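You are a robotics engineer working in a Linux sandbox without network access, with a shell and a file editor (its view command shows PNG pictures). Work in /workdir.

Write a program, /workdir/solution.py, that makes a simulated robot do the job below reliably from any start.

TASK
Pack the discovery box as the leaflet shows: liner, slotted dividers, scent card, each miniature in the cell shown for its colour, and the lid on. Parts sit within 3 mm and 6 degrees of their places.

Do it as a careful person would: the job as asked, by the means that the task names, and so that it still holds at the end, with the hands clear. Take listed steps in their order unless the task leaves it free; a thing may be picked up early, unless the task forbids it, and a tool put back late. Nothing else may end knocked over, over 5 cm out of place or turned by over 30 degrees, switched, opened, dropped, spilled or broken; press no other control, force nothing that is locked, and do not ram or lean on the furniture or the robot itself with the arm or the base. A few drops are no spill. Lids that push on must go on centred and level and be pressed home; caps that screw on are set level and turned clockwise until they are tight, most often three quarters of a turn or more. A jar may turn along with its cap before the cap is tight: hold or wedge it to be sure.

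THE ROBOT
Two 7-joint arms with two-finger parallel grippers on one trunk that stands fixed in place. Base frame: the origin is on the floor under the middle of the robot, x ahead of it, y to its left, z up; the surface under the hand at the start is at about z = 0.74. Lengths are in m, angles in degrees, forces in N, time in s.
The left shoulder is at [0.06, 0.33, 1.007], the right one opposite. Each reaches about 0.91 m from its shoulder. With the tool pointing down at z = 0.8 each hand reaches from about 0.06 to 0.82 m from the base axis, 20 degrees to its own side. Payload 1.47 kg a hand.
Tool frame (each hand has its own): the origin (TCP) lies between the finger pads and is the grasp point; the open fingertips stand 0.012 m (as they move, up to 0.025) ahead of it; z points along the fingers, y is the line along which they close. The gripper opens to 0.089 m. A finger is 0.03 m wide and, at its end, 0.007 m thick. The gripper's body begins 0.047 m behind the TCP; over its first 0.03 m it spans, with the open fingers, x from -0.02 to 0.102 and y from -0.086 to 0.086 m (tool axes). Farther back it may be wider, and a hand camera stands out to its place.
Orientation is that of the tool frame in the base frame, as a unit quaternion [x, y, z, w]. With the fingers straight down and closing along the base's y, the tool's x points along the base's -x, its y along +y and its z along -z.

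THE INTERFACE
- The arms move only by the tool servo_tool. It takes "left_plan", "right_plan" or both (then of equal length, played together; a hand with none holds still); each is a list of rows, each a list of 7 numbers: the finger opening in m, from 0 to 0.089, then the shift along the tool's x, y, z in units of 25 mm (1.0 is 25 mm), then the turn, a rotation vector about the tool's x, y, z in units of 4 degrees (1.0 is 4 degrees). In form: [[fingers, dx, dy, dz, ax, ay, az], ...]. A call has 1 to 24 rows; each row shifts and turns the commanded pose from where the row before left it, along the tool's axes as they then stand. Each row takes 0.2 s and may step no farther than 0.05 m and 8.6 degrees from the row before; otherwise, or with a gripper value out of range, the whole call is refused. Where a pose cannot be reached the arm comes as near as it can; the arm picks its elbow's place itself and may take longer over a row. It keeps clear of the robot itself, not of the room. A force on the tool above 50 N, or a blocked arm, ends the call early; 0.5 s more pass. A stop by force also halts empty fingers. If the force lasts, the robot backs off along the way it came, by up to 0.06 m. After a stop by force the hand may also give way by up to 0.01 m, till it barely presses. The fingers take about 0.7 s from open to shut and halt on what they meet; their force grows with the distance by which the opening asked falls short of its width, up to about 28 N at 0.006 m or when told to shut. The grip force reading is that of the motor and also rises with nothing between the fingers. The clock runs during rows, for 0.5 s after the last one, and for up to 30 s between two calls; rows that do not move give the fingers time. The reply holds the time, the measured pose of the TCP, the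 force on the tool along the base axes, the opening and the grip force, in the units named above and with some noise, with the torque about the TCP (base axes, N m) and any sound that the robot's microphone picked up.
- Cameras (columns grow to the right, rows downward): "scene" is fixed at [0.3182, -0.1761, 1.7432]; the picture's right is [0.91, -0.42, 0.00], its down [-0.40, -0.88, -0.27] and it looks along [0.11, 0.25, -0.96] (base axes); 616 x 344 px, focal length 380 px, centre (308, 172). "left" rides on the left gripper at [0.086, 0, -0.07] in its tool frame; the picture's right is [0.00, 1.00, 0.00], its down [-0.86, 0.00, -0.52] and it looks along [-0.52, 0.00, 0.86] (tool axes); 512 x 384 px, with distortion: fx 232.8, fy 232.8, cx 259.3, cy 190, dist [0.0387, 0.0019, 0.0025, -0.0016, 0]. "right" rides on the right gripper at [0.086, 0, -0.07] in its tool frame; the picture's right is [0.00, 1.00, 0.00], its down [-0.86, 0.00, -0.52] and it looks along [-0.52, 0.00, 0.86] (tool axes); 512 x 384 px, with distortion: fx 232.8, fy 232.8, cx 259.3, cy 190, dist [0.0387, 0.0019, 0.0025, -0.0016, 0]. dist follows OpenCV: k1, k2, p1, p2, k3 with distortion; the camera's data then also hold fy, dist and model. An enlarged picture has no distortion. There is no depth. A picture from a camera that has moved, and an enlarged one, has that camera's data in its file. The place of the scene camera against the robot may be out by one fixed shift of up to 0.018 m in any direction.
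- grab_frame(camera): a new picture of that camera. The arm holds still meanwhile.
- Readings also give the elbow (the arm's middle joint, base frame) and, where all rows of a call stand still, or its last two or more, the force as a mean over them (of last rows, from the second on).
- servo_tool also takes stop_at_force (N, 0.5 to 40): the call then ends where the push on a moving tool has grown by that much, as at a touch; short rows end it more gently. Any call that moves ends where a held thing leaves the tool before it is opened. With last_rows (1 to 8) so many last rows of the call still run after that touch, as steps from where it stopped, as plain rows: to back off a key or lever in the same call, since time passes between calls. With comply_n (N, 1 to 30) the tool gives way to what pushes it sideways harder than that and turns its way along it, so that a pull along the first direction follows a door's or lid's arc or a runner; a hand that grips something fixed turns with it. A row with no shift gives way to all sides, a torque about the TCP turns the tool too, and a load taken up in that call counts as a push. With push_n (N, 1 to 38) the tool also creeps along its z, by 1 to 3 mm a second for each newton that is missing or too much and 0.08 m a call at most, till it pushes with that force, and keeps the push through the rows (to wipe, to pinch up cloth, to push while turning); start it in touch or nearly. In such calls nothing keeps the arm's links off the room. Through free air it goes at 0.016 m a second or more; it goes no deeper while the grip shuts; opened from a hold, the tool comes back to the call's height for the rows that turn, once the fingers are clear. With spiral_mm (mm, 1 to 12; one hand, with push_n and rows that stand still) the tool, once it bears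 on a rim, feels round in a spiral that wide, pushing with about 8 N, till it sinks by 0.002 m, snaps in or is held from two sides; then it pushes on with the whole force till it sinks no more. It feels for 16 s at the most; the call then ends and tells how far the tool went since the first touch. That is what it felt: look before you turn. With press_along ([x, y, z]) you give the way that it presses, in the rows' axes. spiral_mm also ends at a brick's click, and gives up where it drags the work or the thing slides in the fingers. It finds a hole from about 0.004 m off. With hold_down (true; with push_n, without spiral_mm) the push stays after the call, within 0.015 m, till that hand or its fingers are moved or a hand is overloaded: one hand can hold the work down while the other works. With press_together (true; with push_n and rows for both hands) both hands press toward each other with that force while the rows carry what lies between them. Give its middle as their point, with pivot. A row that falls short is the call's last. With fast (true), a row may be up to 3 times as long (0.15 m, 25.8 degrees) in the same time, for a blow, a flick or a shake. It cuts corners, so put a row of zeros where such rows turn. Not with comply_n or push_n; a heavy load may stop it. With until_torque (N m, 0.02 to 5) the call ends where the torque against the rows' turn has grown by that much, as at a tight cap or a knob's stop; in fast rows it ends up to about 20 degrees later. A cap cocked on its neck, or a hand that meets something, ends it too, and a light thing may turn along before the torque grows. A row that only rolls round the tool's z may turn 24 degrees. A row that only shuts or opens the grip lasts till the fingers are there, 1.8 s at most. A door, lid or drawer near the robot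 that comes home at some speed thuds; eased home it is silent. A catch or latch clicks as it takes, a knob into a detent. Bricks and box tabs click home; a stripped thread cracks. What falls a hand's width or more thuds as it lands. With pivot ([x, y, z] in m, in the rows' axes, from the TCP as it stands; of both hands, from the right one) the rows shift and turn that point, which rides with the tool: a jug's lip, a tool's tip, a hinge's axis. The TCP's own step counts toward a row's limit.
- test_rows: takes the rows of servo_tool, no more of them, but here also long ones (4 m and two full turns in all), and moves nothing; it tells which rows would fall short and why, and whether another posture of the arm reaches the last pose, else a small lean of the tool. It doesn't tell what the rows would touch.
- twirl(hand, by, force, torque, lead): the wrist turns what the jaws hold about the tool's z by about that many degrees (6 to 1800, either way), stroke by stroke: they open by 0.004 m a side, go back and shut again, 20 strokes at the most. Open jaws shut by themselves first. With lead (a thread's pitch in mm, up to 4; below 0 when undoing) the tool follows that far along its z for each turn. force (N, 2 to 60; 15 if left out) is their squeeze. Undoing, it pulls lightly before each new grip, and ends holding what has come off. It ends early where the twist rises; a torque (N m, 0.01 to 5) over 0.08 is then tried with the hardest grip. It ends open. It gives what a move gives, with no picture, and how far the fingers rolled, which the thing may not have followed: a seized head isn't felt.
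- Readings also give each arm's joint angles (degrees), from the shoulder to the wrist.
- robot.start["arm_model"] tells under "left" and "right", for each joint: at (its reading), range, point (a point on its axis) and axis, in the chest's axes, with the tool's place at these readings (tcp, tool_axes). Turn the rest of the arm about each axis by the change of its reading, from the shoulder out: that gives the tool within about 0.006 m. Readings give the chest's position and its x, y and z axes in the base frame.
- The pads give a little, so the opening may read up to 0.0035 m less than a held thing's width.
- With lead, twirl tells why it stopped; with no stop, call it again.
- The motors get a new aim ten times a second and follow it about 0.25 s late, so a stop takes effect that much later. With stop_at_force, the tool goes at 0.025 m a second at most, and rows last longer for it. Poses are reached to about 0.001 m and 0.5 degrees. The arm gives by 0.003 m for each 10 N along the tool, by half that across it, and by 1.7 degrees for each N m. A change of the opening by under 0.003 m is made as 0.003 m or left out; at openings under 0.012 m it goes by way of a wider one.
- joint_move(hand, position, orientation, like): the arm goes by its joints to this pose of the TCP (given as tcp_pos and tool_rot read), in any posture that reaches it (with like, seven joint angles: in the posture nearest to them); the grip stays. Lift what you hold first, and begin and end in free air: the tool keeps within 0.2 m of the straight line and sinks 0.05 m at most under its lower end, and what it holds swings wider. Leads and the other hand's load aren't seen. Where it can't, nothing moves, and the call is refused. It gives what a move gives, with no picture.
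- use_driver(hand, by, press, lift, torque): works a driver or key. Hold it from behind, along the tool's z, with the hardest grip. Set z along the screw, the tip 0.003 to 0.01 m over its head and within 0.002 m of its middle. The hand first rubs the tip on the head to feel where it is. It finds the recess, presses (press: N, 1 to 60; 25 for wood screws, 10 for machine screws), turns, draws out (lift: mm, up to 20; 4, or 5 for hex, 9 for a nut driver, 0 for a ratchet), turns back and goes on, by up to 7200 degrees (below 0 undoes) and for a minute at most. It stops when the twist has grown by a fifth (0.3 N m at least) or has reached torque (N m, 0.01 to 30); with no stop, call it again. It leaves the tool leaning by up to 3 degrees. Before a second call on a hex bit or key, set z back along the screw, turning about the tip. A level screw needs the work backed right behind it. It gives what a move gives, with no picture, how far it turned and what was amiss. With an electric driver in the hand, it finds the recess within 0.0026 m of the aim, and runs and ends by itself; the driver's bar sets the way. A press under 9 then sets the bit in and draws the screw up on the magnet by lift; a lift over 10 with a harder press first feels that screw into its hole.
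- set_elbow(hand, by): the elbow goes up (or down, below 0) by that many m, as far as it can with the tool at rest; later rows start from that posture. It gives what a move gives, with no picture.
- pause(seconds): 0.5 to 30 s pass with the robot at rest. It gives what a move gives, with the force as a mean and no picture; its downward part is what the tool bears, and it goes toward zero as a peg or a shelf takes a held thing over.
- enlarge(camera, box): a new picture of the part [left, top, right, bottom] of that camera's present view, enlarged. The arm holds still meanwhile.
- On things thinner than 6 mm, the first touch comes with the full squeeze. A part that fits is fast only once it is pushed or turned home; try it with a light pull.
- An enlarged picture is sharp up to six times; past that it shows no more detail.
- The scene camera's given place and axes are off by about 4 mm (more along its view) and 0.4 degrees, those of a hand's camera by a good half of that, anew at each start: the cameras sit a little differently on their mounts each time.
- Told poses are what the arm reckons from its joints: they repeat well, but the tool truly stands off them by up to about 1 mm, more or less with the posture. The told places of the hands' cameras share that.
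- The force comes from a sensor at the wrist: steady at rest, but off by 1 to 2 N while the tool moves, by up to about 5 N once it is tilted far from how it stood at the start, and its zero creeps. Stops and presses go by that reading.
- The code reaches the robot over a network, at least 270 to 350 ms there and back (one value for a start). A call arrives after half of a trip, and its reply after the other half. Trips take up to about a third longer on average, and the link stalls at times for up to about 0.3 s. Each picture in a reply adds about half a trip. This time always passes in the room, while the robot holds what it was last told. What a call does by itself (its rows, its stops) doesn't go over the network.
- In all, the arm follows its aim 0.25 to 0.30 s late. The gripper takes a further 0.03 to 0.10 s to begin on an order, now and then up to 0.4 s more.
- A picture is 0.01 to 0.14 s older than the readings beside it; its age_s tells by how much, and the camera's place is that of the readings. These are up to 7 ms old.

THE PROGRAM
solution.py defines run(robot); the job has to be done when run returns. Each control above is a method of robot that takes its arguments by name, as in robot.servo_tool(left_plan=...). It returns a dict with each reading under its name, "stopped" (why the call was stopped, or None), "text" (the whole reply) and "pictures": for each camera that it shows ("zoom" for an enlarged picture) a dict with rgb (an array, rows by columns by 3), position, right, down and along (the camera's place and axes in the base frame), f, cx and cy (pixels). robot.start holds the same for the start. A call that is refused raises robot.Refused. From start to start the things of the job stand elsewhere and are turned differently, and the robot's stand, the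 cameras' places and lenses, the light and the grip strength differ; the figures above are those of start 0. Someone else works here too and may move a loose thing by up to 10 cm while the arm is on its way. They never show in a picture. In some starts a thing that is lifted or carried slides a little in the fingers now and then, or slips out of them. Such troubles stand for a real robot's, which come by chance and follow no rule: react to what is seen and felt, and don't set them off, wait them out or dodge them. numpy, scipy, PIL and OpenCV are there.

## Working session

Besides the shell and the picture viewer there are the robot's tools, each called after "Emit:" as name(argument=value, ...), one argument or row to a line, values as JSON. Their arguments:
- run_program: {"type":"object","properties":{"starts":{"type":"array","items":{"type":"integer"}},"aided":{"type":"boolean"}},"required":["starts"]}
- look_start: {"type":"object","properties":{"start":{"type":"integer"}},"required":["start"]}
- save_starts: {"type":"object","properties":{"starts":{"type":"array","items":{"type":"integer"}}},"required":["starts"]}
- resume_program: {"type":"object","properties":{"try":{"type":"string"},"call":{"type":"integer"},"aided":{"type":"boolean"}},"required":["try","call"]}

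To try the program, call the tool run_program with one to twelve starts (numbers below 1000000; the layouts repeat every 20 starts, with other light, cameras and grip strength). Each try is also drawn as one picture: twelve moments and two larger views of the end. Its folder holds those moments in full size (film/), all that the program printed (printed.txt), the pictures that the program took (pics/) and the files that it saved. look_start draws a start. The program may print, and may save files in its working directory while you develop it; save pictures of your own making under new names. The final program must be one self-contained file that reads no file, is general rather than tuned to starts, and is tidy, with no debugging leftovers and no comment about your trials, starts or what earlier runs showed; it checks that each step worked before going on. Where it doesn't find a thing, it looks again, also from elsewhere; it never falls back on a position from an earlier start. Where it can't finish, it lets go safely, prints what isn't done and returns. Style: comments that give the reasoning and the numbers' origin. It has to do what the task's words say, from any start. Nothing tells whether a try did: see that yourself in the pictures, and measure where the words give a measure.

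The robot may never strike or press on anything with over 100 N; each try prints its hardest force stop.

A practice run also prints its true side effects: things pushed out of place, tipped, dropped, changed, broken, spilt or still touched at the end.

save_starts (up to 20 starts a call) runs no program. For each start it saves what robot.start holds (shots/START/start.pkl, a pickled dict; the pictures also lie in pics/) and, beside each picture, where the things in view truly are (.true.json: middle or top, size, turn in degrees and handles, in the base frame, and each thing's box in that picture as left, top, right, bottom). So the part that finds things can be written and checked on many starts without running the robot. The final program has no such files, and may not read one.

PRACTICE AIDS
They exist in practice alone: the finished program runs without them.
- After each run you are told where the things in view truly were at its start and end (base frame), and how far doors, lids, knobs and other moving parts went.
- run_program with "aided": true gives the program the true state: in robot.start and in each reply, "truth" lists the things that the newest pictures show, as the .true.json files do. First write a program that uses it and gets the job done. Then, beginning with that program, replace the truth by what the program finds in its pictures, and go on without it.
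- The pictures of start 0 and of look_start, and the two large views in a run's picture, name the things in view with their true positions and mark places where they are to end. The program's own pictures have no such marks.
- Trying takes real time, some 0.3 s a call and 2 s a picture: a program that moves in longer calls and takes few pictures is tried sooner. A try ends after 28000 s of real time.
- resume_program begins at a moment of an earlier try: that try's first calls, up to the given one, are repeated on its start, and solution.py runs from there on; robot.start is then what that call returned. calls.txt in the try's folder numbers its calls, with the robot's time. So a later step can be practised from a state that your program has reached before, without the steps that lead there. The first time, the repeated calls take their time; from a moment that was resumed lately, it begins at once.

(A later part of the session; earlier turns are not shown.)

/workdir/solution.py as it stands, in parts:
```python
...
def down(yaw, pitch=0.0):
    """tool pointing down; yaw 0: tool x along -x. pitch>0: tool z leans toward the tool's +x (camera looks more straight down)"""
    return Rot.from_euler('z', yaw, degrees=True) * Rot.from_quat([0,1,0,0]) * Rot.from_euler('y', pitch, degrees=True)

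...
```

View /workdir/v/a.png

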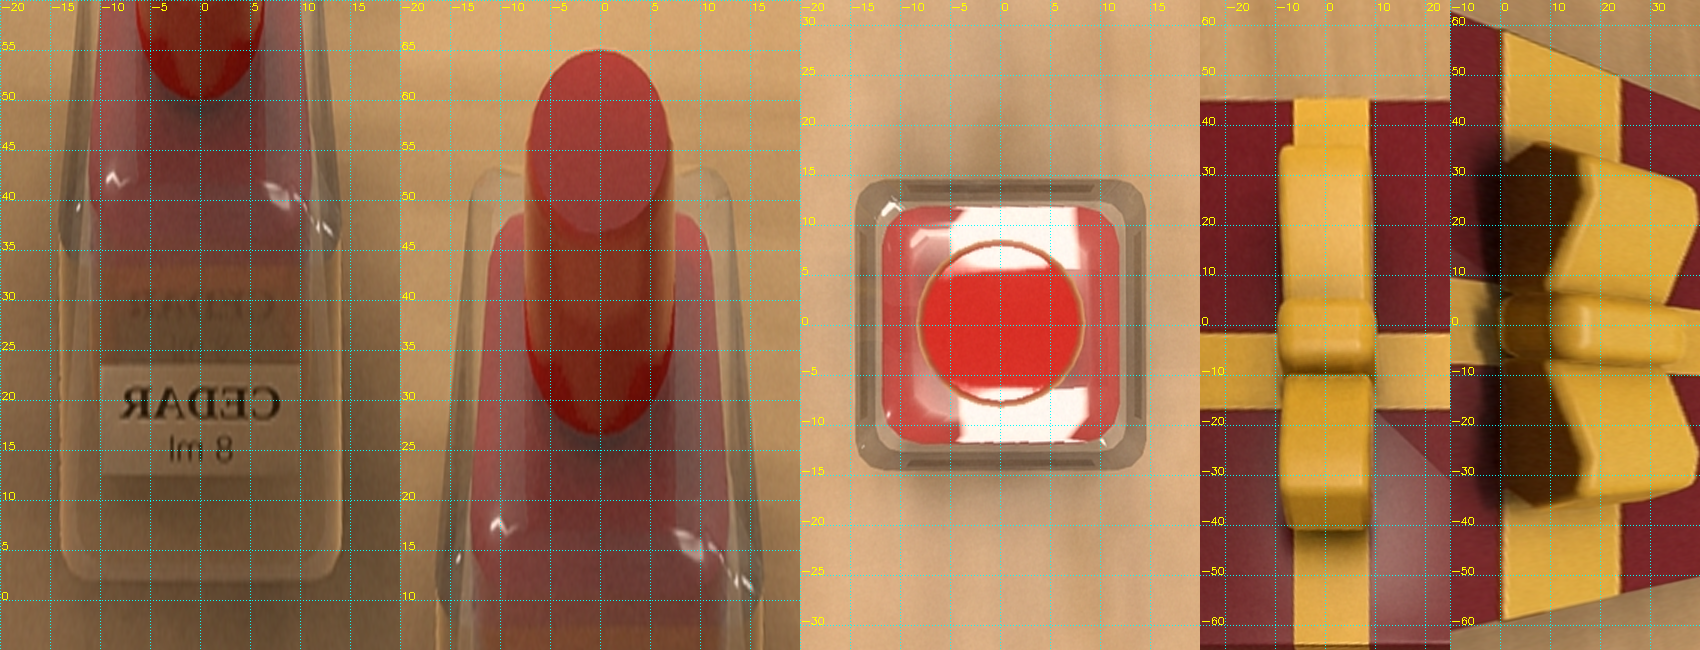

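View /workdir/v/c.png

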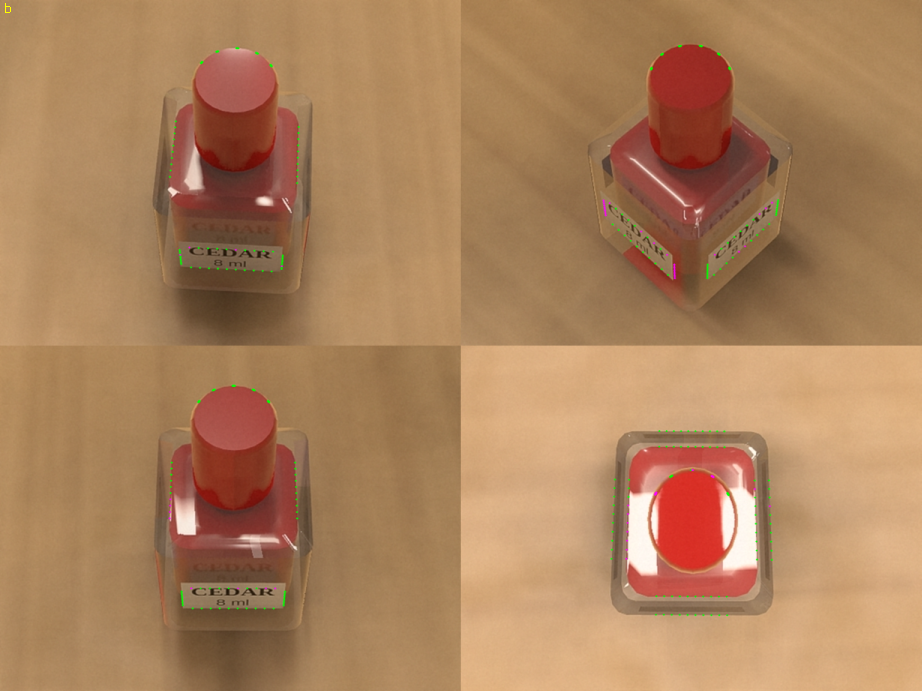

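```bash
mkdir -p /workdir/src; cd /workdir/src; cat > a_geom.py <<'E'
import itertools

import cv2
import numpy as np
from scipy import ndimage, optimize
from scipy.spatial.transform import Rotation

# All lengths are mm and all angles degrees; metres appear only at the robot's interface.
TABLE = 740.0
X, Y, Z = np.eye(3)


class Trouble(Exception):
    """A step did not work; whoever catches it looks again and retries."""


# ---------------------------------------------------------------- poses (4 x 4 matrices)

def pose(position=(0, 0, 0), turn=(0, 0, 0)):
    """A pose from a position and a rotation vector."""
    T = np.eye(4)
    T[:3, :3] = Rotation.from_rotvec(np.radians(turn)).as_matrix()
    T[:3, 3] = position
    return T


def upright(x=0.0, y=0.0, z=0.0, yaw=0.0):
    return pose((x, y, z), (0, 0, yaw))


def tool_down(position, yaw, lean=0.0):
    """Fingers down and the camera on the side that `yaw` points away from. With `lean` the
    fingers swing toward the camera's side, which brings the camera over them."""
    return upright(*position, yaw) @ pose(turn=(0, 180 + lean, 0))


def raised(T, height):
    return upright(z=height) @ T


def inverse(T):
    return np.linalg.inv(T)


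def apply(T, points):
    return np.asarray(points, float) @ T[:3, :3].T + T[:3, 3]


def turn_of(T):
    return np.degrees(Rotation.from_matrix(T[:3, :3]).as_rotvec())


def difference(A, B):
    """How far apart two poses are, as (mm, degrees)."""
    D = inverse(A) @ B
    return np.linalg.norm(D[:3, 3]), np.linalg.norm(turn_of(D))


def yaw_of(T):
    """Heading of a thing or a tool, read from its y axis, which a lean leaves level."""
    return np.degrees(np.arctan2(-T[0, 1], T[1, 1]))


def tilt_of(T):
    return np.degrees(np.arccos(np.clip(T[2, 2], -1, 1)))


def wrap(angle):
    return (angle + 180) % 360 - 180


def unit(v):
    return v / np.maximum(np.linalg.norm(v, axis=-1, keepdims=True), 1e-9)


def block(x, y, z):
    """A solid block from its three (low, high) ranges."""
    return np.sort(np.array([x, y, z], float), axis=1).T


def hidden(points, eye, solids):
    """Which points have one of the (pose, block) solids between them and the eye."""
    out = np.zeros(len(points), bool)
    for T, (low, high) in solids:
        into = inverse(T)
        p = apply(into, points)
        ray = apply(into, eye) - p
        ray[np.abs(ray) < 1e-9] = 1e-9
        a, b = (low - p) / ray, (high - p) / ray
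        enter, leave = np.minimum(a, b).max(1), np.maximum(a, b).min(1)
        out |= (leave > np.maximum(enter, 0.002)) & (enter < 1)
    return out

E
cat > b_shapes.py <<'E'

# ---------------------------------------------------------------- the parts of the kit
# Their sizes were measured by fitting these outlines to close-ups from several sides. Each has
# its origin under its middle. outline(eye) lists the edges that show from `eye` (in the part's
# own frame); `solids` are blocks that hide what lies behind them.

def edge(start, end, inward, channel, sign=1, radius=0.0, step=2.5):
    """Sample points along an edge. `inward` points to the part's side of it, where the picture's
    `channel` is higher (sign 1), lower (-1) or just different (0). With a radius, the line is the
    axis of a rounding, whose outline depends on the view."""
    start, end = np.array(start, float), np.array(end, float)
    count = max(1, round(np.linalg.norm(end - start) / step))
    along = unit(end - start)
    return [(*(start + (end - start) * (i + 0.5) / count), *along, *inward,
             CHANNELS.index(channel), sign, radius) for i in range(count)]


def four_sides(eye, one_side):
    """The edges of one_side(k, eye), which describes side k as if it faced +y, on all sides."""
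    edges = []
    for k in range(4):
        R = upright(yaw=90 * k)[:3, :3]
        for e in one_side(k, R.T @ eye):
            edges.append((*R @ e[:3], *R @ e[3:6], *R @ e[6:9], *e[9:]))
    return edges


def walls(outer, inner, height):
    """Four walls from the outer and inner (x low, x high, y low, y high)."""
    return [block((outer[0], inner[0]), outer[2:], (0, height)),
            block((inner[1], outer[1]), outer[2:], (0, height)),
            block(outer[:2], (outer[2], inner[2]), (0, height)),
            block(outer[:2], (inner[3], outer[3]), (0, height))]


class Box:
    half, height, wall, floor = (58.5, 61.4), 30.0, 3.0, 3.0
    extent = block((-58.5, 58.5), (-61.4, 61.4), (0, 30))
    solids = walls((-57.5, 57.5, -60.4, 60.4), (-55.8, 55.8, -58.7, 58.7), 29)

    def outline(self, eye):
        def side(k, eye):
            out, r = self.half[1 - k % 2], 1.0
            top, inner = self.height - r, out - self.wall
            if eye[1] > out:
                return edge((-52, out - r, r), (52, out - r, r), Z, "maroon", radius=r)
            return (edge((-54, out - r, top), (54, out - r, top), -Y - Z, "maroon", radius=r)
                    + edge((-50, inner, self.floor), (50, inner, self.floor), Y, "any", 0, step=5))
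        return four_sides(eye, side)


class Liner:
    """Origin under the middle of the nine cells; the card's pocket is on the +y side."""
    height, inner, groove_end, pitch = 40.0, 48.5, 51.5, 33.0
    pocket = (54.2, 57.5)
    offset = 2.9  # from the cells' middle to the middle of the outer walls
    extent = block((-54.5, 54.5), (-54.5, 60.3), (0, 40))
    solids = walls((-54.2, 54.2, -54.2, 60), (-48.8, 48.8, -48.8, 48.8), 39.7)

    def outline(self, eye):
        top, inner = self.height, self.inner

        def side(k, eye):
            edges = []
            for a, b in ((-46, -20), (-13, 13), (20, 46)):
                edges += edge((a, inner, top), (b, inner, top), Y, "light")
            for x in (-self.pitch / 2, self.pitch / 2):
                edges += edge((x - 1, self.groove_end, top), (x + 1, self.groove_end, top), Y, "light")
                if eye[1] < 0 and abs(eye[0] - x) < -0.6 * eye[1]:
                    for s in (-1, 1):
                        edges += edge((x + 1.4 * s, inner, 5), (x + 1.4 * s, inner, 34), s * X,
                                      "light", step=5)
            if k == 0:
                for y, inward in zip(self.pocket, (-Y, Y)):
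                    edges += edge((-46, y, top), (46, y, top), inward, "light")
            return edges
        return four_sides(eye, side)


class Plate:
    """A divider or the card, standing on edge along x."""

    def __init__(self, length, thickness, height, channel, sign, top_slots=False):
        self.length, self.thickness, self.height = length, thickness, height
        self.channel, self.sign, self.top_slots = channel, sign, top_slots
        self.extent = block((-length / 2, length / 2), (-thickness / 2, thickness / 2), (0, height))
        self.solids = [self.extent + [[0.3], [-0.3]]]

    def outline(self, eye):
        low, high = self.extent
        middle = (low + high) / 2
        edges = []
        for axis in range(3):
            i, j = [k for k in range(3) if k != axis]
            for si, sj in itertools.product((0, 1), repeat=2):
                corner = middle.copy()
                corner[i], corner[j] = self.extent[si, i], self.extent[sj, j]
                outward = np.sign(corner - middle)
                facing = (eye - corner) * outward > 0
                if facing[i] == facing[j]:
                    continue
                start, end = corner.copy(), corner.copy()
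                if axis == 1:  # across the thickness there is room for one sample only
                    start[1], end[1] = -0.1, 0.1
                    edges += 6 * edge(start, end, -outward, self.channel, self.sign)
                else:
                    start[axis], end[axis] = low[axis] + 1.5, high[axis] - 1.5
                    edges += edge(start, end, -outward, self.channel, self.sign, step=1.5)
        return [e for e in edges if abs(abs(e[0]) - Liner.pitch / 2) > 3.5]


BLACK_DIVIDER = Plate(102, 2, 36, "light", -1, top_slots=True)
YELLOW_DIVIDER = Plate(102, 2, 36, "yellow", 1)
CARD = Plate(85, 1, 58, "light", 1)


class Rack:
    """Holds five plates in slots 30 apart; only its block matters, as it hides their feet."""
    extent = block((-63, 63), (-78, 78), (0, 22))
    solids = [extent]


class Miniature:
    """A clear glass block with a coloured core, a label on each side and a round cap."""
    half, shoulder, height, cap = 14.5, 36.0, 56.0, 7.0
    extent = block((-14.5, 14.5), (-14.5, 14.5), (0, 56))
    solids = [block((-11, 11), (-11, 11), (3, 33)), block((-4.9, 4.9), (-4.9, 4.9), (33, 55.5))]

    def outline(self, eye):
        def side(k, eye):
            edges = []
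            if eye[1] < 25:  # the core's top edge, rounded by 3, shows against the glass
                edges += edge((-8, 9, 31.3), (8, 9, 31.3), -Y - Z, "any", 0, radius=3, step=1)
            if np.hypot(*eye[:2]) < 25:
                edges += edge((-9, 13, 34.3), (9, 13, 34.3), -Y - Z, "any", 0, radius=1.5, step=2)
            if eye[1] > 0.3 * eye[2]:
                for z, inward in ((12, Z), (23, -Z)):
                    edges += edge((-9, self.half, z), (9, self.half, z), inward, "light", step=1)
                for s in (-1, 1):
                    edges += edge((10 * s, self.half, 13), (10 * s, self.half, 22), -s * X,
                                  "light", step=1.5)
            return edges
        edges = four_sides(eye, side)
        for angle in np.radians(np.arange(0, 360, 10)):
            out = np.array([np.cos(angle), np.sin(angle), 0])
            if out @ eye < self.cap or np.hypot(*eye[:2]) < 25:
                point, along = self.cap * out + self.height * Z, np.cross(Z, out)
                edges += edge(point - 0.1 * along, point + 0.1 * along, -out, "any", 0)
        return edges


class Lid:
    """The bow lies along x; its knot is 19 wide and 13 high."""
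    half, height, ribbon = Box.half, 40.0, 8.2
    extent = block((-58.5, 58.5), (-61.4, 61.4), (0, 40))
    solids = [block((-58, 58), (-61, 61), (0.5, 39.5)), block((-37, 37), (-10.5, 10.5), (40, 59))]

    def outline(self, eye):
        def side(k, eye):
            out, top, edges = self.half[1 - k % 2], self.height, []
            for s in (-1, 1):
                ends = (s * 11, out, top), (s * 56, out, top)
                edges += edge(*ends, -Y, "maroon") if eye[1] < out else edge(*ends, -Y, "any", 0)
                edges += edge((s * self.ribbon, 12, top), (s * self.ribbon, out - 2, top), s * X,
                              "maroon")
                if eye[1] > out + 10:
                    edges += edge((s * 11, out, 0), (s * 56, out, 0), Z, "any", 0, step=5)
            return edges
        return four_sides(eye, side)


class Thing:
    """A part whose pose is kept relative to what carries it: the table (None), another part or
    an arm."""

    def __init__(self, name, shape, T):
        self.name, self.shape, self.carrier, self.local = name, shape, None, T

    @property
    def pose(self):
        return self.local if self.carrier is None else self.carrier.pose @ self.local

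    @pose.setter
    def pose(self, T):
        self.local = T if self.carrier is None else inverse(self.carrier.pose) @ T

    def ride_on(self, carrier):
        T = self.pose
        self.carrier = carrier
        self.pose = T

    def solids(self):
        return [(self.pose, solid) for solid in self.shape.solids]

    def corners(self, margin=0.0):
        low, high = self.shape.extent + [[-margin], [margin]]
        return apply(self.pose, list(itertools.product(*zip(low, high))))

E
cat > c_vision.py <<'E'

# ---------------------------------------------------------------- pictures and outline fitting

# Mixes of R, G, B. "maroon" and "yellow" are near zero on wood, so shadows barely show in them.
CHANNEL_MIX = {"light": (0, 0.3, 0.7), "maroon": (1, -1.3, 0), "yellow": (0.5, 0.5, -1.6)}
CHANNELS = [*CHANNEL_MIX, "any"]


class View:
    """A picture without distortion, with the pose of its camera."""

    def __init__(self, picture, mount_error=np.eye(4), solids=()):
        self.rgb = picture["rgb"]
        self.focal = np.array([picture["f"], picture.get("fy", picture["f"])], float)
        self.centre = np.array([picture["cx"], picture["cy"]], float)
        if picture.get("dist") is not None:
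            K = np.array([[self.focal[0], 0, self.centre[0]], [0, self.focal[1], self.centre[1]],
                          [0, 0, 1]])
            self.rgb = cv2.undistort(self.rgb, K, np.array(picture["dist"], float))
        axes = np.column_stack([picture[k] for k in ("right", "down", "along")])
        self.told = pose(1000 * np.array(picture["position"]),
                         np.degrees(Rotation.from_matrix(axes).as_rotvec()))
        self.pose = self.told @ mount_error
        self.solids = list(solids)
        self.image = cv2.GaussianBlur(self.rgb.astype(np.float32), (0, 0), 0.6)
        self.image *= 180 / max(np.percentile(self.image.max(2), 85), 20)

    @property
    def eye(self):
        return self.pose[:3, 3]

    def project(self, points):
        c = apply(inverse(self.pose), points)
        return c[..., :2] / np.maximum(c[..., 2:], 1) * self.focal + self.centre

    def inside(self, pixels, margin=0):
        size = np.array(self.rgb.shape[1::-1])
        return np.all((pixels >= margin) & (pixels <= size - 1 - margin), axis=-1)

    def sample(self, pixels):
        pixels = pixels.astype(np.float32)
        return cv2.remap(self.image, pixels[..., 0], pixels[..., 1], cv2.INTER_LINEAR,
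                         borderMode=cv2.BORDER_REPLICATE)


class Edges:
    """The visible edge samples of a shape at pose T in one view, and the contrast that the
    picture shows across each of them, up to `reach` mm to either side."""

    def __init__(self, view, shape, T, reach):
        table = np.array(shape.outline(apply(inverse(T), view.eye))).reshape(-1, 12)
        points = apply(T, table[:, :3])
        along, inward = table[:, 3:6] @ T[:3, :3].T, table[:, 6:9] @ T[:3, :3].T
        across = unit(np.cross(along, points - view.eye))
        across *= np.where(np.sum(across * inward, 1) < 0, -1, 1)[:, None]
        points -= across * table[:, 11:]
        solids = view.solids + [(T, solid) for solid in shape.solids]
        keep = view.inside(view.project(points), 4) & ~hidden(points, view.eye, solids)
        self.points, self.across, table = points[keep], across[keep], table[keep]
        self.view, self.count = view, int(keep.sum())
        if not self.count:
            return
        self.pixel = np.median(apply(inverse(view.pose), self.points)[:, 2]) / view.focal[0]
        self.step = self.pixel / 2
        half = int(reach / self.step) + 4
        self.offsets = np.arange(-half + 1, half) * self.step
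        line = self.points[:, None] + np.outer(np.arange(-half, half + 1), self.step)[None] \
            * self.across[:, None]
        profile = sum(view.sample(view.project(line + k * self.pixel * along[keep][:, None]))
                      for k in (-1.5, 0, 1.5)) / 3
        slope = profile[:, 2:] - profile[:, :-2]
        self.contrast = np.linalg.norm(slope, axis=2) / 1.7
        for index, mix in enumerate(CHANNEL_MIX.values()):
            rows = table[:, 9] == index
            self.contrast[rows] = slope[rows] @ mix * table[rows, 10:11]

    def rates(self, pivot):
        """How far each sample moves across its edge per mm and degree of motion about `pivot`."""
        turn = np.radians(np.cross(self.points - pivot[:3, 3], self.across))
        return np.hstack([self.across @ pivot[:3, :3], turn @ pivot[:3, :3]])

    def votes(self, blur):
        """Contrast squashed to 0..1, so that no strong stray edge outvotes several true ones."""
        strength = np.maximum(self.contrast, 0)
        votes = ndimage.maximum_filter1d(strength / (strength + 8), 1 + 2 * int(blur / self.step), 1)
        return ndimage.gaussian_filter1d(votes, max(0.5 * blur / self.step, 0.5), 1)

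    def nearest(self, reach):
        """Offset to each sample's best edge, and whether it stands out from the grain."""
        c = self.contrast
        peak = np.zeros(c.shape, bool)
        peak[:, 1:-1] = (c[:, 1:-1] >= c[:, 2:]) & (c[:, 1:-1] > c[:, :-2]) & (c[:, 1:-1] > 2.5)
        merit = peak * np.sqrt(np.abs(c)) * np.exp(-(self.offsets / reach) ** 2)
        j = np.clip(merit.argmax(1), 1, c.shape[1] - 2)
        rows = np.arange(self.count)
        left, top, right = c[rows, j - 1], c[rows, j], c[rows, j + 1]
        fine = np.clip(0.5 * (left - right) / np.minimum(left - 2 * top + right, -1e-6), -1, 1)
        return self.offsets[j] + fine * self.step, peak[rows, j]


class Fit:
    def __init__(self, T, matched=0.0, count=0):
        self.pose, self.matched, self.count = T, matched, count


def moved_about(pivot, motion):
    return pivot @ pose(motion[:3], motion[3:]) @ inverse(pivot)


def search_grid(views, shape, T, pivot, spread):
    """The best start for a fit, from a grid over the three least certain freedoms."""
    seen = [e for e in (Edges(view, shape, T, 0) for view in views) if e.count]
    if not seen:
        return T
    lever = np.sqrt(np.mean(np.vstack([e.rates(pivot) for e in seen]) ** 2, 0))
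    span = 2.5 * spread * lever
    blur = max(span.max() / 10, 0.4)
    axes = [np.zeros(1)] * 6
    for k in np.argsort(-span)[:3]:
        axes[k] = np.linspace(-2.5, 2.5, 1 + 2 * int(np.ceil(1.5 * span[k] / blur))) * spread[k]
    grid = np.array(list(itertools.product(*axes)))
    score = np.zeros(len(grid))
    for edges in (Edges(e.view, shape, T, 2.5 * span.max() + 1) for e in seen):
        votes = edges.votes(blur)
        for rates, row in zip(edges.rates(pivot), votes):
            score += np.interp(grid @ rates, edges.offsets, row, left=0, right=0)
    score *= 1 - 0.01 * np.sum((grid / spread) ** 2, 1)
    return moved_about(pivot, grid[score.argmax()]) @ T


def fit(views, shape, guess, spread, pivot=None, mount_spread=None):
    """Fit a shape's outline to the views. `spread` is how far (one sigma, in shift and turn about
    `pivot`) the true pose may be from the guess. With mount_spread the views' common camera mount
    is corrected too. Fit.matched is the share of the outline that lies on edges in the picture."""
    spread = np.array(spread, float)
    pivot = guess if pivot is None else pivot
    T = search_grid(views, shape, guess, pivot, spread)
    sigma = spread if mount_spread is None else np.r_[spread, mount_spread]
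    result = Fit(T)
    for reach in (2.0, 1.4, 1.0, 0.7, 0.5, 0.5):
        rates, offsets, scales, count = [], [], [], 0
        for view in views:
            scale = max(reach, 2 * np.linalg.norm(T[:3, 3] - view.eye) / view.focal[0])
            edges = Edges(view, shape, T, 1.5 * scale)
            count += edges.count
            if edges.count:
                offset, found = edges.nearest(scale)
                J = edges.rates(pivot)
                if mount_spread is not None:
                    J = np.hstack([J, -edges.rates(view.pose)])
                rates.append(J[found])
                offsets.append(offset[found])
                scales.append(np.full(found.sum(), scale))
        if count < 8:
            return Fit(guess)
        J, offset, scale = np.vstack(rates), np.concatenate(offsets), np.concatenate(scales)
        so_far = inverse(pivot) @ T @ inverse(guess) @ pivot
        state = np.r_[so_far[:3, 3], turn_of(so_far)]
        if mount_spread is not None:
            mount = inverse(views[0].told) @ views[0].pose
            state = np.r_[state, mount[:3, 3], turn_of(mount)]
        motion = np.zeros(len(sigma))
        for _ in range(4):
            # Neighbouring samples err together, so each counts as good to 0.7 only.
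            weight = 1 / (0.7 * (1 + (2 * (offset - J @ motion) / scale) ** 2)) ** 2
            motion = np.linalg.solve(J.T @ (J * weight[:, None]) + np.diag(sigma ** -2.0),
                                     J.T @ (weight * offset) - state / sigma ** 2)
        T = moved_about(pivot, motion[:6]) @ T
        if mount_spread is not None:
            for view in views:
                view.pose = view.pose @ pose(motion[6:9], motion[9:])
        result = Fit(T, np.sum(np.abs(offset - J @ motion) < 0.6 * scale) / count, count)
    return result

E
cat > d_arm.py <<'E'

# ---------------------------------------------------------------- the arms

OPEN = 88.8
CARRY = TABLE + 165  # the TCP's height in transit: a held part clears all on the table by 25


def finger_tip(gap):
    """How far the fingertips stand ahead of the TCP; the fingers swing on links."""
    return np.interp(gap, (0, 20, 50, 89), (24.4, 25.1, 22.5, 12))


class Arm:
    def __init__(self, robot, side):
        self.robot, self.side, self.reading = robot, side, robot.start
        self.aim = self.pose  # the controller's commanded pose, from which rows count
        self.opening = OPEN
        self.lens = View(robot.start["pictures"][side])
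        self.lens_distortion = robot.start["pictures"][side].get("dist", np.zeros(5))
        self.mount = inverse(self.pose) @ self.lens.told
        self.mount_error = np.eye(4)
        model = robot.start["arm_model"][side]
        joints = 1000 * np.array(model["point"])
        self.shoulder = joints[0] + 1000 * np.array(robot.start["chest position"])
        self.stretch = np.linalg.norm(joints[3] - joints[0]) + np.linalg.norm(joints[4] - joints[3])
        roll_axis, to_tcp = np.array(model["axis"][6]), 1000 * np.array(model["tcp"]) - joints[4]
        self.hand_length = abs(to_tcp @ roll_axis)
        self.wrist_offset = np.linalg.norm(np.cross(to_tcp, roll_axis))
        self.mirror = 1 if side == "left" else -1

    # --- readings

    @property
    def pose(self):
        T = pose(1000 * np.array(self.reading[self.side + "_tcp_pos"]))
        T[:3, :3] = Rotation.from_quat(self.reading[self.side + "_tool_rot"]).as_matrix()
        return T

    @property
    def gap(self):
        return 1000 * self.reading[self.side + "_finger_gap"]

    @property
    def joints(self):
        return self.reading[self.side + "_joint angles"]

    @property
    def force(self):
        return np.array(self.reading[self.side + "_contact_force"])

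    def solids(self):
        """Pads, ribs and links of the fingers and the gripper's body, each 1 oversize."""
        inner, tip = self.gap / 2 - 0.5, finger_tip(self.gap) + 1
        blocks = [block((-32, 32), (-70, 70), (-160, -40))]
        for s in (-1, 1):
            blocks += [block((-16, 16), (s * inner, s * (inner + 8.5)), (-20, tip)),
                       block((-9, 9), (s * inner, s * (inner + 15)), (-20, tip - 5)),
                       block((-15, 15), (s * inner, s * (inner + 55)), (-47, tip - 40))]
        return [(self.pose, b) for b in blocks]

    # --- what the arm can reach

    def bearing(self, T):
        return np.degrees(np.arctan2(T[1, 3] - self.shoulder[1], T[0, 3] - self.shoulder[0]))

    def slack(self, T):
        """How far from fully stretched the arm is with the tool at T."""
        flange = T[:3, 3] - self.hand_length * T[:3, 2] - self.shoulder
        ahead = flange @ T[:3, 2]
        aside = np.linalg.norm(flange - ahead * T[:3, 2])
        return self.stretch - np.hypot(ahead, aside - self.wrist_offset)

    def roll(self, T):
        """The last joint's angle at T with the elbow up: zero with the camera facing outward."""
        return self.mirror * wrap(yaw_of(T) - self.bearing(T) - 180)

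    # --- moving

    def play(self, poses, opening=None, **options):
        """Run through the poses. Returns why the robot stopped early, or None."""
        self.opening = self.opening if opening is None else min(opening, OPEN)
        for first in range(0, len(poses), 24):
            rows, before = [], self.aim
            for T in poses[first:first + 24]:
                step = inverse(before) @ T
                rows.append([float(v) for v in (self.opening / 1000, *step[:3, 3] / 25,
                                                *turn_of(step) / 4)])
                before = T
            self.reading = self.robot.servo_tool(**{self.side + "_plan": rows}, **options)
            self.aim = before
            if self.reading["stopped"]:
                self.aim = self.pose
                return self.reading["stopped"]
        return None

    def follow_reading(self, share):
        """Correct the reckoned commanded pose by part of what the arm reports."""
        error = inverse(self.aim) @ self.pose
        self.aim = self.aim @ pose(share * error[:3, 3], share * turn_of(error))

    def path(self, start, goal, roll, speed):
        """Rows from start to goal that ease in and out, turning the way the last joint allows."""
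        swing = wrap(self.bearing(goal) - self.bearing(start))
        turn = min((wrap(yaw_of(goal) - yaw_of(start)) + k for k in (-360, 0, 360)),
                   key=lambda d: abs(roll + self.mirror * (d - swing)) + 0.05 * abs(d))
        turned = upright(yaw=turn) @ start
        lean = turn_of(inverse(turned) @ goal)
        shift = goal[:3, 3] - start[:3, 3]
        # Easing peaks at 1.5 times the mean step; a row may turn 8.6 degrees.
        count = int(max(np.linalg.norm(shift) / speed, (abs(turn) + np.linalg.norm(lean)) / 5.5)) + 2
        poses = []
        for t in np.arange(1, count + 1) / count:
            t = t * t * (3 - 2 * t)
            T = upright(yaw=t * turn) @ start @ pose(turn=t * lean)
            T[:3, 3] = start[:3, 3] + t * shift
            poses.append(T)
        return poses, roll + self.mirror * (turn - swing)

    def move(self, *goals, opening=None, speed=30.0):
        """Go through free air to each goal in turn."""
        poses, start, roll = [], self.aim, self.joints[6]
        for goal in goals:
            if max(difference(start, goal)) > 0.05 or not poses:
                more, roll = self.path(start, goal, roll, speed)
                poses, start = poses + more, goal
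        stopped = self.play(poses, opening)
        off, turned = difference(self.pose, goals[-1])
        if stopped or off > 4 or turned > 2:
            self.aim = self.pose
            raise Trouble(f"the {self.side} hand did not arrive ({stopped or f'{off:.0f} mm short'})")
        self.follow_reading(0.5)

    def travel(self, goal, opening=None):
        """Rise to carrying height, cross over, and come down on the goal."""
        up, over = self.aim.copy(), goal.copy()
        if np.linalg.norm(goal[:2, 3] - up[:2, 3]) < 5 and difference(up, goal)[1] < 5:
            return self.move(goal, opening=opening)
        up[2, 3], over[2, 3] = max(up[2, 3], CARRY), max(over[2, 3], CARRY)
        self.move(up, over, goal, opening=opening)

    def feel_to(self, goal, force, step):
        """A straight move that ends at a touch. The stop comes 0.25 s late, so rows of `step` mm
        add about 4 N per mm. Returns how far short of the goal the hand ended."""
        start = self.aim
        count = max(1, int(np.ceil(difference(start, goal)[0] / step)))
        whole = inverse(start) @ goal
        poses = [start @ pose(t * whole[:3, 3], t * turn_of(whole))
                 for t in np.arange(1, count + 1) / count]
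        stopped = self.play(poses, stop_at_force=force)
        short = (goal[:3, 3] - self.pose[:3, 3]) @ unit(goal[:3, 3] - start[:3, 3])
        return max(short, 0.01) if stopped else 0.0

    def grip(self, opening):
        self.play([self.aim], opening)

    # --- the hand's camera

    def looking_at(self, point, distance, yaw, slant=31.0, lean=0.0):
        """The tool pose whose camera sees `point` at `slant` degrees from straight down."""
        T = tool_down((0, 0, 0), yaw, lean)
        ray = apply(upright(yaw=yaw), (np.sin(np.radians(slant)), 0, -np.cos(np.radians(slant))))
        T[:3, 3] = point - distance * ray - apply(T, self.mount[:3, 3])
        return T

    def picture(self, points=None):
        """A new picture, enlarged as far as it goes while it still holds the points."""
        height, width = self.lens.rgb.shape[:2]
        if points is not None:
            seen = apply(inverse(self.pose @ self.mount @ self.mount_error), points)
            flat = seen[:, :2] / np.maximum(seen[:, 2:], 1)
            radial = 1 + self.lens_distortion[0] * np.minimum(np.sum(flat ** 2, 1, keepdims=True), 2)
            pixels = np.clip(flat * radial * self.lens.focal + self.lens.centre, 0, (width, height))
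            low, high = pixels.min(0), pixels.max(0)
            half = np.array([width, height]) / 2 * max(*(high - low) / (width, height), 1 / 6)
            middle = np.clip((low + high) / 2, half, (width, height) - half)
            if half[0] < 0.43 * width:
                box = [int(round(v)) for v in (*(middle - half), *(middle + half))]
                reply = self.robot.enlarge(camera=self.side, box=box)
                return View(reply["pictures"]["zoom"], self.mount_error, self.solids())
        reply = self.robot.grab_frame(camera=self.side)
        return View(reply["pictures"][self.side], self.mount_error, self.solids())

E
cat > dev_hooks.py <<'E'

# ======================= development hooks (not part of the final program)
import pickle, os, time as _time
_N=[0]; _DRAW=[True]; _ROBOT=[None]
def overlay(view,shape,T,im=None):
    if im is None: im=view.rgb[:,:,::-1].copy()
    e=Edges(view,shape,T,1.5)
    if e.count:
        sc=max(0.5,2*e.pixel)
        off,found=e.nearest(sc)
        for u,o,f in zip(view.project(e.points),off,found):
            cv2.circle(im,tuple((u*16).astype(int).tolist()),12,(0,255,0) if f and abs(o)<0.6*sc else (255,0,255),-1,cv2.LINE_AA,4)
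    return im
def fmt(T): return f'[{T[0,3]:.1f} {T[1,3]:.1f} {T[2,3]:.1f} yaw {yaw_of(T):.1f} tilt {min(tilt_of(T),180-tilt_of(T)):.1f}]'
def fmt6(D): return np.round(np.r_[D[:3,3],turn_of(D)],2).tolist()
_fit=fit
def fit(views,shape,guess,spread,pivot=None,mount_spread=None):
    t0=_time.time()
    before=[v.pose.copy() for v in views]
    r=_fit(views,shape,guess,spread,pivot,mount_spread)
    _N[0]+=1; nm=type(shape).__name__
    pv=guess if pivot is None else pivot
    print(f'   fit{_N[0]:03d} {nm} m={r.matched:.2f} n={r.count} {fmt(r.pose)} d={fmt6(inverse(pv)@r.pose@inverse(guess)@pv)} {_time.time()-t0:.1f}s')
    if _DRAW[0]:
        os.makedirs('fits',exist_ok=True)
        cv2.imwrite(f'fits/{_N[0]:03d}_{nm}.jpg',overlay(views[-1],shape,r.pose),[1,88])
        pickle.dump(dict(views=[dict(rgb=cv2.imencode('.png',v.rgb)[1],focal=v.focal,centre=v.centre,told=v.told,pose=p,solids=v.solids) for v,p in zip(views,before)],shape=nm,attrs=dict(vars(shape)),guess=guess,spread=spread,pivot=pivot,mount_spread=mount_spread,result=r.pose,matched=r.matched),open(f'fits/{_N[0]:03d}_{nm}.pkl','wb'))
    return r
_feel=Arm.feel_to
def feel_to(self,goal,force,step):
    f0=self.force; r=_feel(self,goal,force,step)
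    print(f'   feel {self.side} short={r:.1f} err={np.round(self.pose[:3,3]-goal[:3,3],1).tolist()} dF={np.round(self.force-f0,1).tolist()} gap={self.gap:.1f} t={self.reading["time"]}',self.reading['stopped'] or '', [l for l in self.reading['text'].split('\n') if 'sound' in l or 'hear' in l])
    return r
Arm.feel_to=feel_to
def truth_things(truth):
    out={}; n={}
    for t in truth:
        c=1000*np.array(t['centre']); c[2]-=500*t['size'][2]
        T=upright(*c,t['yaw']); nm=t['name']
        if nm=='grooved liner': T=T@upright(y=-2.9)
        if 'divider' in nm and 'rack' not in nm: n[nm]=n.get(nm,0)+1; nm+=f' {n[nm]}'
        out[nm]=T
    return out
E
cd ..; cat > exp1.py <<'E'

def run(robot):
    L,R=Arm(robot,'left'),Arm(robot,'right')
    tr=truth_things(robot.start['truth'])
    R.move(tool_down((400,-400,1050),-90))
    liner=Thing('liner',Liner(),tr['grooved liner']); box=Thing('box',Box(),tr['discovery box'])
    views=[]
    for yaw in (87,177,267):
        L.move(L.looking_at(apply(liner.pose,(0,0,30)),230,yaw,25)); views.append(L.picture(liner.corners(8)))
    f=fit(views,liner.shape,liner.pose,(3,3,.3,.2,.2,2),mount_spread=(2.5,2.5,2.5,.25,.25,.25)); liner.pose=f.pose
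    L.mount_error=inverse(views[0].told)@views[0].pose; print('mount',fmt6(L.mount_error))
    # grasp the -y wall
    grasp=tool_down((0,-51.5,40-11+finger_tip(6)),180)
    L.travel(raised(liner.pose@grasp,50),opening=20)
    v=L.picture(liner.corners(5)); liner.pose=fit([v],liner.shape,liner.pose,(1,1,.5,.3,.3,.5)).pose
    L.move(raised(liner.pose@grasp,14)); L.feel_to(liner.pose@grasp,4,2)
    L.grip(0); print('gap',L.gap,L.force); liner.ride_on(L); g0=liner.local
    L.move(raised(L.aim,60)); print('gap',L.gap,L.force,L.reading['left_torque'])
    pad=lambda A:A.pose@pose((0,0,19))
    v=L.picture(liner.corners(5)); liner.pose=fit([v],liner.shape,liner.pose,(1,.5,1,2,1,1),pad(L)).pose
    tgt=lambda:box.pose@upright(0,-2.9,3)
    L.travel(upright(-60,0,70)@tgt()@inverse(liner.local)@pose((0,0,0)))
    print(L.joints)
    v=L.picture(np.vstack([liner.corners(5),box.corners(5)])); liner.pose=fit([v],liner.shape,liner.pose,(1,.5,1,1,1,1),pad(L)).pose
    v.solids+=liner.solids(); box.pose=fit([v],box.shape,box.pose,(2,2,1,1,1,1)).pose
    L.move(raised(tgt(),70)@inverse(liner.local)@pose((-40,0,0)))
    v=L.picture(np.vstack([liner.corners(5),box.corners(5)])); liner.pose=fit([v],liner.shape,liner.pose,(1,.5,1,1,1,1),pad(L)).pose
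    v.solids+=liner.solids(); box.pose=fit([v],box.shape,box.pose,(1,1,.7,.5,.5,.5)).pose
    L.move(raised(tgt(),38)@inverse(liner.local))
    v=L.picture(np.vstack([liner.corners(5),box.corners(5)])); liner.pose=fit([v],liner.shape,liner.pose,(1,.5,1,1,1,1),pad(L)).pose
    v.solids+=liner.solids(); box.pose=fit([v],box.shape,box.pose,(.5,.5,.5,.3,.3,.3)).pose
    L.move(raised(tgt(),31)@inverse(liner.local)); print(fmt6(inverse(tgt())@liner.pose))
    if not L.feel_to(raised(tgt(),21)@inverse(liner.local),4,.8):
        L.feel_to(raised(tgt(),3)@inverse(liner.local),4,2)
        L.feel_to(raised(tgt(),-2)@inverse(liner.local),3,.7)
    print(fmt6(inverse(tgt())@liner.pose))
    liner.ride_on(None); L.grip(14); L.move(raised(L.aim,50))
    L.move(L.looking_at(apply(liner.pose,(0,0,30)),200,yaw_of(L.aim),25)); v=L.picture(box.corners(8))
    liner.pose=fit([v],liner.shape,tgt(),(1,1,1,1,1,1)).pose
    v.solids+=liner.solids(); box.pose=fit([v],box.shape,box.pose,(1,1,.7,.5,.5,.5)).pose
    print('liner in box',fmt6(inverse(tgt())@liner.pose))
    rack=Thing('rack',Rack(),upright(454,338,740,-81))
    for nm,shape,loc in (('black divider 1',BLACK_DIVIDER,upright(0,16.5)),('black divider 2',BLACK_DIVIDER,upright(0,-16.5)),('yellow divider 1',YELLOW_DIVIDER,upright(16.5,0,0,90)),('yellow divider 2',YELLOW_DIVIDER,upright(-16.5,0,0,90)),('scent card',CARD,upright(0,55.85))):
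        d=Thing(nm,shape,tr[nm]); print(nm)
        grasp=tool_down((0,0,shape.height-10+finger_tip(2)),180)
        L.travel(raised(d.pose@grasp,55)@pose((-25,0,0)),opening=12)
        v=L.picture(d.corners(5)); v.solids+=rack.solids(); d.pose=fit([v],shape,d.pose,(1.5,1.5,.3,1,.2,1),d.pose@upright(z=shape.height)).pose
        top=apply(d.pose,(0,0,shape.height)); G=upright(*(top-shape.height*Z),yaw_of(d.pose))
        L.move(raised(G@grasp,14)); L.feel_to(G@grasp,4,2); L.grip(0); d.pose=G; d.ride_on(L); print('gap',L.gap,L.force)
        L.feel_to(raised(L.aim,20),8,4); L.move(raised(L.aim,50))
        near=lambda:np.array([c for c in d.corners(6) if apply(inverse(L.pose),c)[0]>0]+[apply(L.pose,(12,0,20))])
        v=L.picture(near()); d.pose=fit([v],shape,d.pose,(1,.5,.5,1,1,.5),pad(L)).pose
        if nm[-1]!='2':
            L.travel(tool_down((500,150,920),180)); R.move(R.looking_at(apply(d.pose,(0,0,20)),300,90,75,-40))
            v=R.picture(d.corners(8)); v.solids+=L.solids(); fit([v],shape,d.pose,(2,.5,2,.3,1,.5),pad(L)); cv2.imwrite(f'side_{nm[0]}.png',v.rgb[:,:,::-1])
            R.move(tool_down((400,-400,1050),90))
        opts=[loc,loc@upright(yaw=180)]; loc=min(opts,key=lambda o:abs(L.roll(liner.pose@o@inverse(d.local))))
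        at=lambda h:liner.pose@raised(loc,h)@inverse(d.local)
        L.travel(at(50))
        v=L.picture(liner.corners(3)); v.solids+=d.solids(); liner.pose=fit([v],liner.shape,liner.pose,(1,1,.5,.3,.3,.5)).pose
        v=L.picture(near()); d.pose=fit([v],shape,d.pose,(1,.5,.5,1,1,.5),pad(L)).pose
        L.move(at(43)); print(fmt6(inverse(liner.pose@loc)@d.pose))
        if not L.feel_to(at(34),4,.8):
            if 'yellow' in nm: L.feel_to(at(12),4,1.5)
            elif not L.feel_to(at(3),4,2): L.feel_to(at(-2),3,.7)
        print(fmt6(inverse(liner.pose@loc)@d.pose))
        d.ride_on(None); L.grip(9); L.move(raised(L.aim,50))
        L.move(L.looking_at(apply(liner.pose,(0,0,30)),200,yaw_of(L.aim),25)); v=L.picture(box.corners(8))
        liner.pose=fit([v],liner.shape,liner.pose,(1,1,.5,.5,.5,.5)).pose; v.solids+=liner.solids()
        fit([v],shape,liner.pose@loc,(.3,.3,2,.3,1,.3))
E
cat src/a_geom.py src/b_shapes.py src/c_vision.py src/d_arm.py src/dev_hooks.py exp1.py > solution.py; python3 -c "import solution"
```

```text
(no output)
```

Emit:
run_program(
  starts=[6],
  aided=true,
)

```text
start 6: the program ran to its end; ended at 291 s after 134 calls; force stops 0; side effects: none; picture: runs/007_start6/film.png
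truly, at the start (base frame, m): discovery box middle [0.594, 0.088, 0.757], turned 90.0 degrees; grooved liner middle [0.636, 0.358, 0.76], turned -3.0 degrees; black divider middle [0.394, 0.328, 0.77], turned -81.0 degrees; yellow divider middle [0.454, 0.338, 0.77], turned -81.0 degrees; black divider middle [0.424, 0.333, 0.77], turned -81.0 degrees; yellow divider middle [0.483, 0.342, 0.77], turned -81.0 degrees; scent card middle [0.513, 0.347, 0.773], turned -81.0 degrees; red miniature middle [0.677, -0.201, 0.768], turned -3.0 degrees; orange miniature middle [0.769, -0.263, 0.768], turned -139.0 degrees; yellow miniature middle [0.654, -0.07, 0.768], turned 9.0 degrees; green miniature middle [0.601, -0.106, 0.768], turned -23.0 degrees; teal miniature middle [0.885, -0.141, 0.768], turned -30.0 degrees; blue miniature middle [0.406, 0.095, 0.768], turned -27.0 degrees; purple miniature middle [0.585, -0.263, 0.768], turned 150.0 degrees; pink miniature middle [0.414, 0.188, 0.768], turned 159.0 degrees; white miniature middle [0.42, 0.01, 0.768], turned -176.0 degrees
truly, at the end (base frame, m): discovery box middle [0.594, 0.088, 0.757], turned 90.0 degrees; grooved liner middle [0.595, 0.087, 0.766], turned 90.0 degrees; black divider middle [0.582, 0.088, 0.764], turned -90.0 degrees; yellow divider middle [0.598, 0.104, 0.764], turned 0.0 degrees; black divider middle [0.615, 0.088, 0.764], turned -90.0 degrees; yellow divider middle [0.599, 0.071, 0.789], turned -1.0 degrees; scent card middle [0.542, 0.088, 0.775], turned -91.0 degrees; red miniature middle [0.677, -0.201, 0.768], turned -3.0 degrees; orange miniature middle [0.769, -0.263, 0.768], turned -139.0 degrees; yellow miniature middle [0.654, -0.07, 0.768], turned 9.0 degrees; green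 miniature middle [0.601, -0.106, 0.768], turned -23.0 degrees; teal miniature middle [0.885, -0.141, 0.768], turned -30.0 degrees; blue miniature middle [0.406, 0.095, 0.768], turned -27.0 degrees; purple miniature middle [0.585, -0.263, 0.768], turned 150.0 degrees; pink miniature middle [0.414, 0.188, 0.768], turned 159.0 degrees; white miniature middle [0.42, 0.01, 0.768], turned -176.0 degrees
ap=12.0 t=217.4  []
gap 2.0 [-0.9 -0.3  0.6]
   feel left short=0.0 err=[-0.1, 0.0, -0.2] dF=[0.6, 0.5, -0.4] gap=2.0 t=220.9  []
   fit033 Plate m=0.89 n=85 [485.6 342.0 822.4 yaw -81.8 tilt 0.1] d=[0.04, -0.23, 0.0, 0.08, 0.02, -0.21] 0.0s
   fit034 Liner m=0.97 n=151 [598.4 87.0 745.8 yaw 89.8 tilt 0.2] d=[0.21, -0.02, 0.02, 0.0, 0.01, -0.02] 0.0s
   fit035 Plate m=0.92 n=79 [597.9 69.6 795.7 yaw -0.9 tilt 0.3] d=[0.07, 0.36, 0.01, -0.07, -0.0, 0.23] 0.0s
[-0.03, 0.03, 42.35, 0.01, 0.16, -0.16]
   feel left short=5.5 err=[0.1, -0.6, 5.6] dF=[-0.8, 0.2, 1.2] gap=2.0 t=233.5 stopped in row 8 (left hand): the force on the tool changed by as much as was asked; the commanded pose now lies on the row's line, as far along as the tool got []
[0.38, -0.56, 39.55, 0.01, -0.3, 0.3]
   fit036 Liner m=0.94 n=184 [598.5 86.6 745.8 yaw 89.8 tilt 0.2] d=[-0.39, -0.05, 0.0, 0.03, -0.0, 0.06] 0.0s
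   fit037 Plate m=0.22 n=104 [598.4 69.7 747.3 yaw 0.1 tilt 0.3] d=[0.0, -0.43, 1.44, 0.08, 0.2, 0.23] 0.0s
scent card
   fit038 Plate m=1.00 n=103 [515.6 345.1 743.9 yaw -82.1 tilt 0.2] d=[2.24, 2.49, -0.07, -0.24, -0.02, -1.1] 0.0s
   feel left short=0.0 err=[0.2, 0.3, -0.3] dF=[0.1, 0.0, -0.5] gap=12.0 t=248.5  []
gap 1.2 [-0.8 -0.2  0.4]
   feel left short=0.0 err=[-0.0, 0.2, -0.6] dF=[0.7, 0.3, -0.4] gap=1.2 t=251.8  []
   fit039 Plate m=0.88 n=88 [516.4 345.0 814.3 yaw -82.0 tilt 0.3] d=[0.3, -0.32, 0.02, 0.01, 0.23, -0.08] 0.0s
   fit040 Plate m=0.45 n=159 [500.1 150.0 847.6 yaw 0.3 tilt 0.3] d=[-0.18, 0.06, -0.89, -0.01, -0.22, -0.02] 0.1s
   fit041 Liner m=0.84 n=185 [598.7 86.7 745.8 yaw 89.9 tilt 0.2] d=[0.13, -0.2, 0.04, 0.06, -0.17, 0.05] 0.1s
   fit042 Plate m=0.91 n=94 [542.6 87.3 795.5 yaw -90.0 tilt 0.3] d=[-0.02, -0.37, -0.01, -0.31, -0.01, -0.22] 0.0s
[-0.39, -0.33, 43.14, -0.14, -0.08, 0.15]
   feel left short=0.0 err=[0.1, -0.0, -0.5] dF=[-0.4, 0.3, 0.3] gap=1.2 t=278.7  []
   feel left short=0.0 err=[0.5, 0.4, 0.2] dF=[-0.1, 0.0, -0.3] gap=1.2 t=282.9  []
   feel left short=2.3 err=[0.4, -0.0, 2.3] dF=[0.2, 0.2, 0.6] gap=1.2 t=285.6 stopped in row 8 (left hand): the force on the tool changed by as much as was asked; the commanded pose now lies on the row's line, as far along as the tool got []
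[0.22, 0.29, 0.34, -0.06, -0.16, -0.34]
   fit043 Liner m=0.86 n=210 [598.7 86.8 745.6 yaw 89.8 tilt 0.1] d=[0.05, -0.04, -0.2, -0.07, -0.01, -0.05] 0.1s
   fit044 Plate m=0.89 n=75 [542.8 86.9 746.2 yaw -90.6 tilt 0.1] d=[0.07, -0.01, 0.45, 0.03, -0.12, -0.38] 0.0s
```

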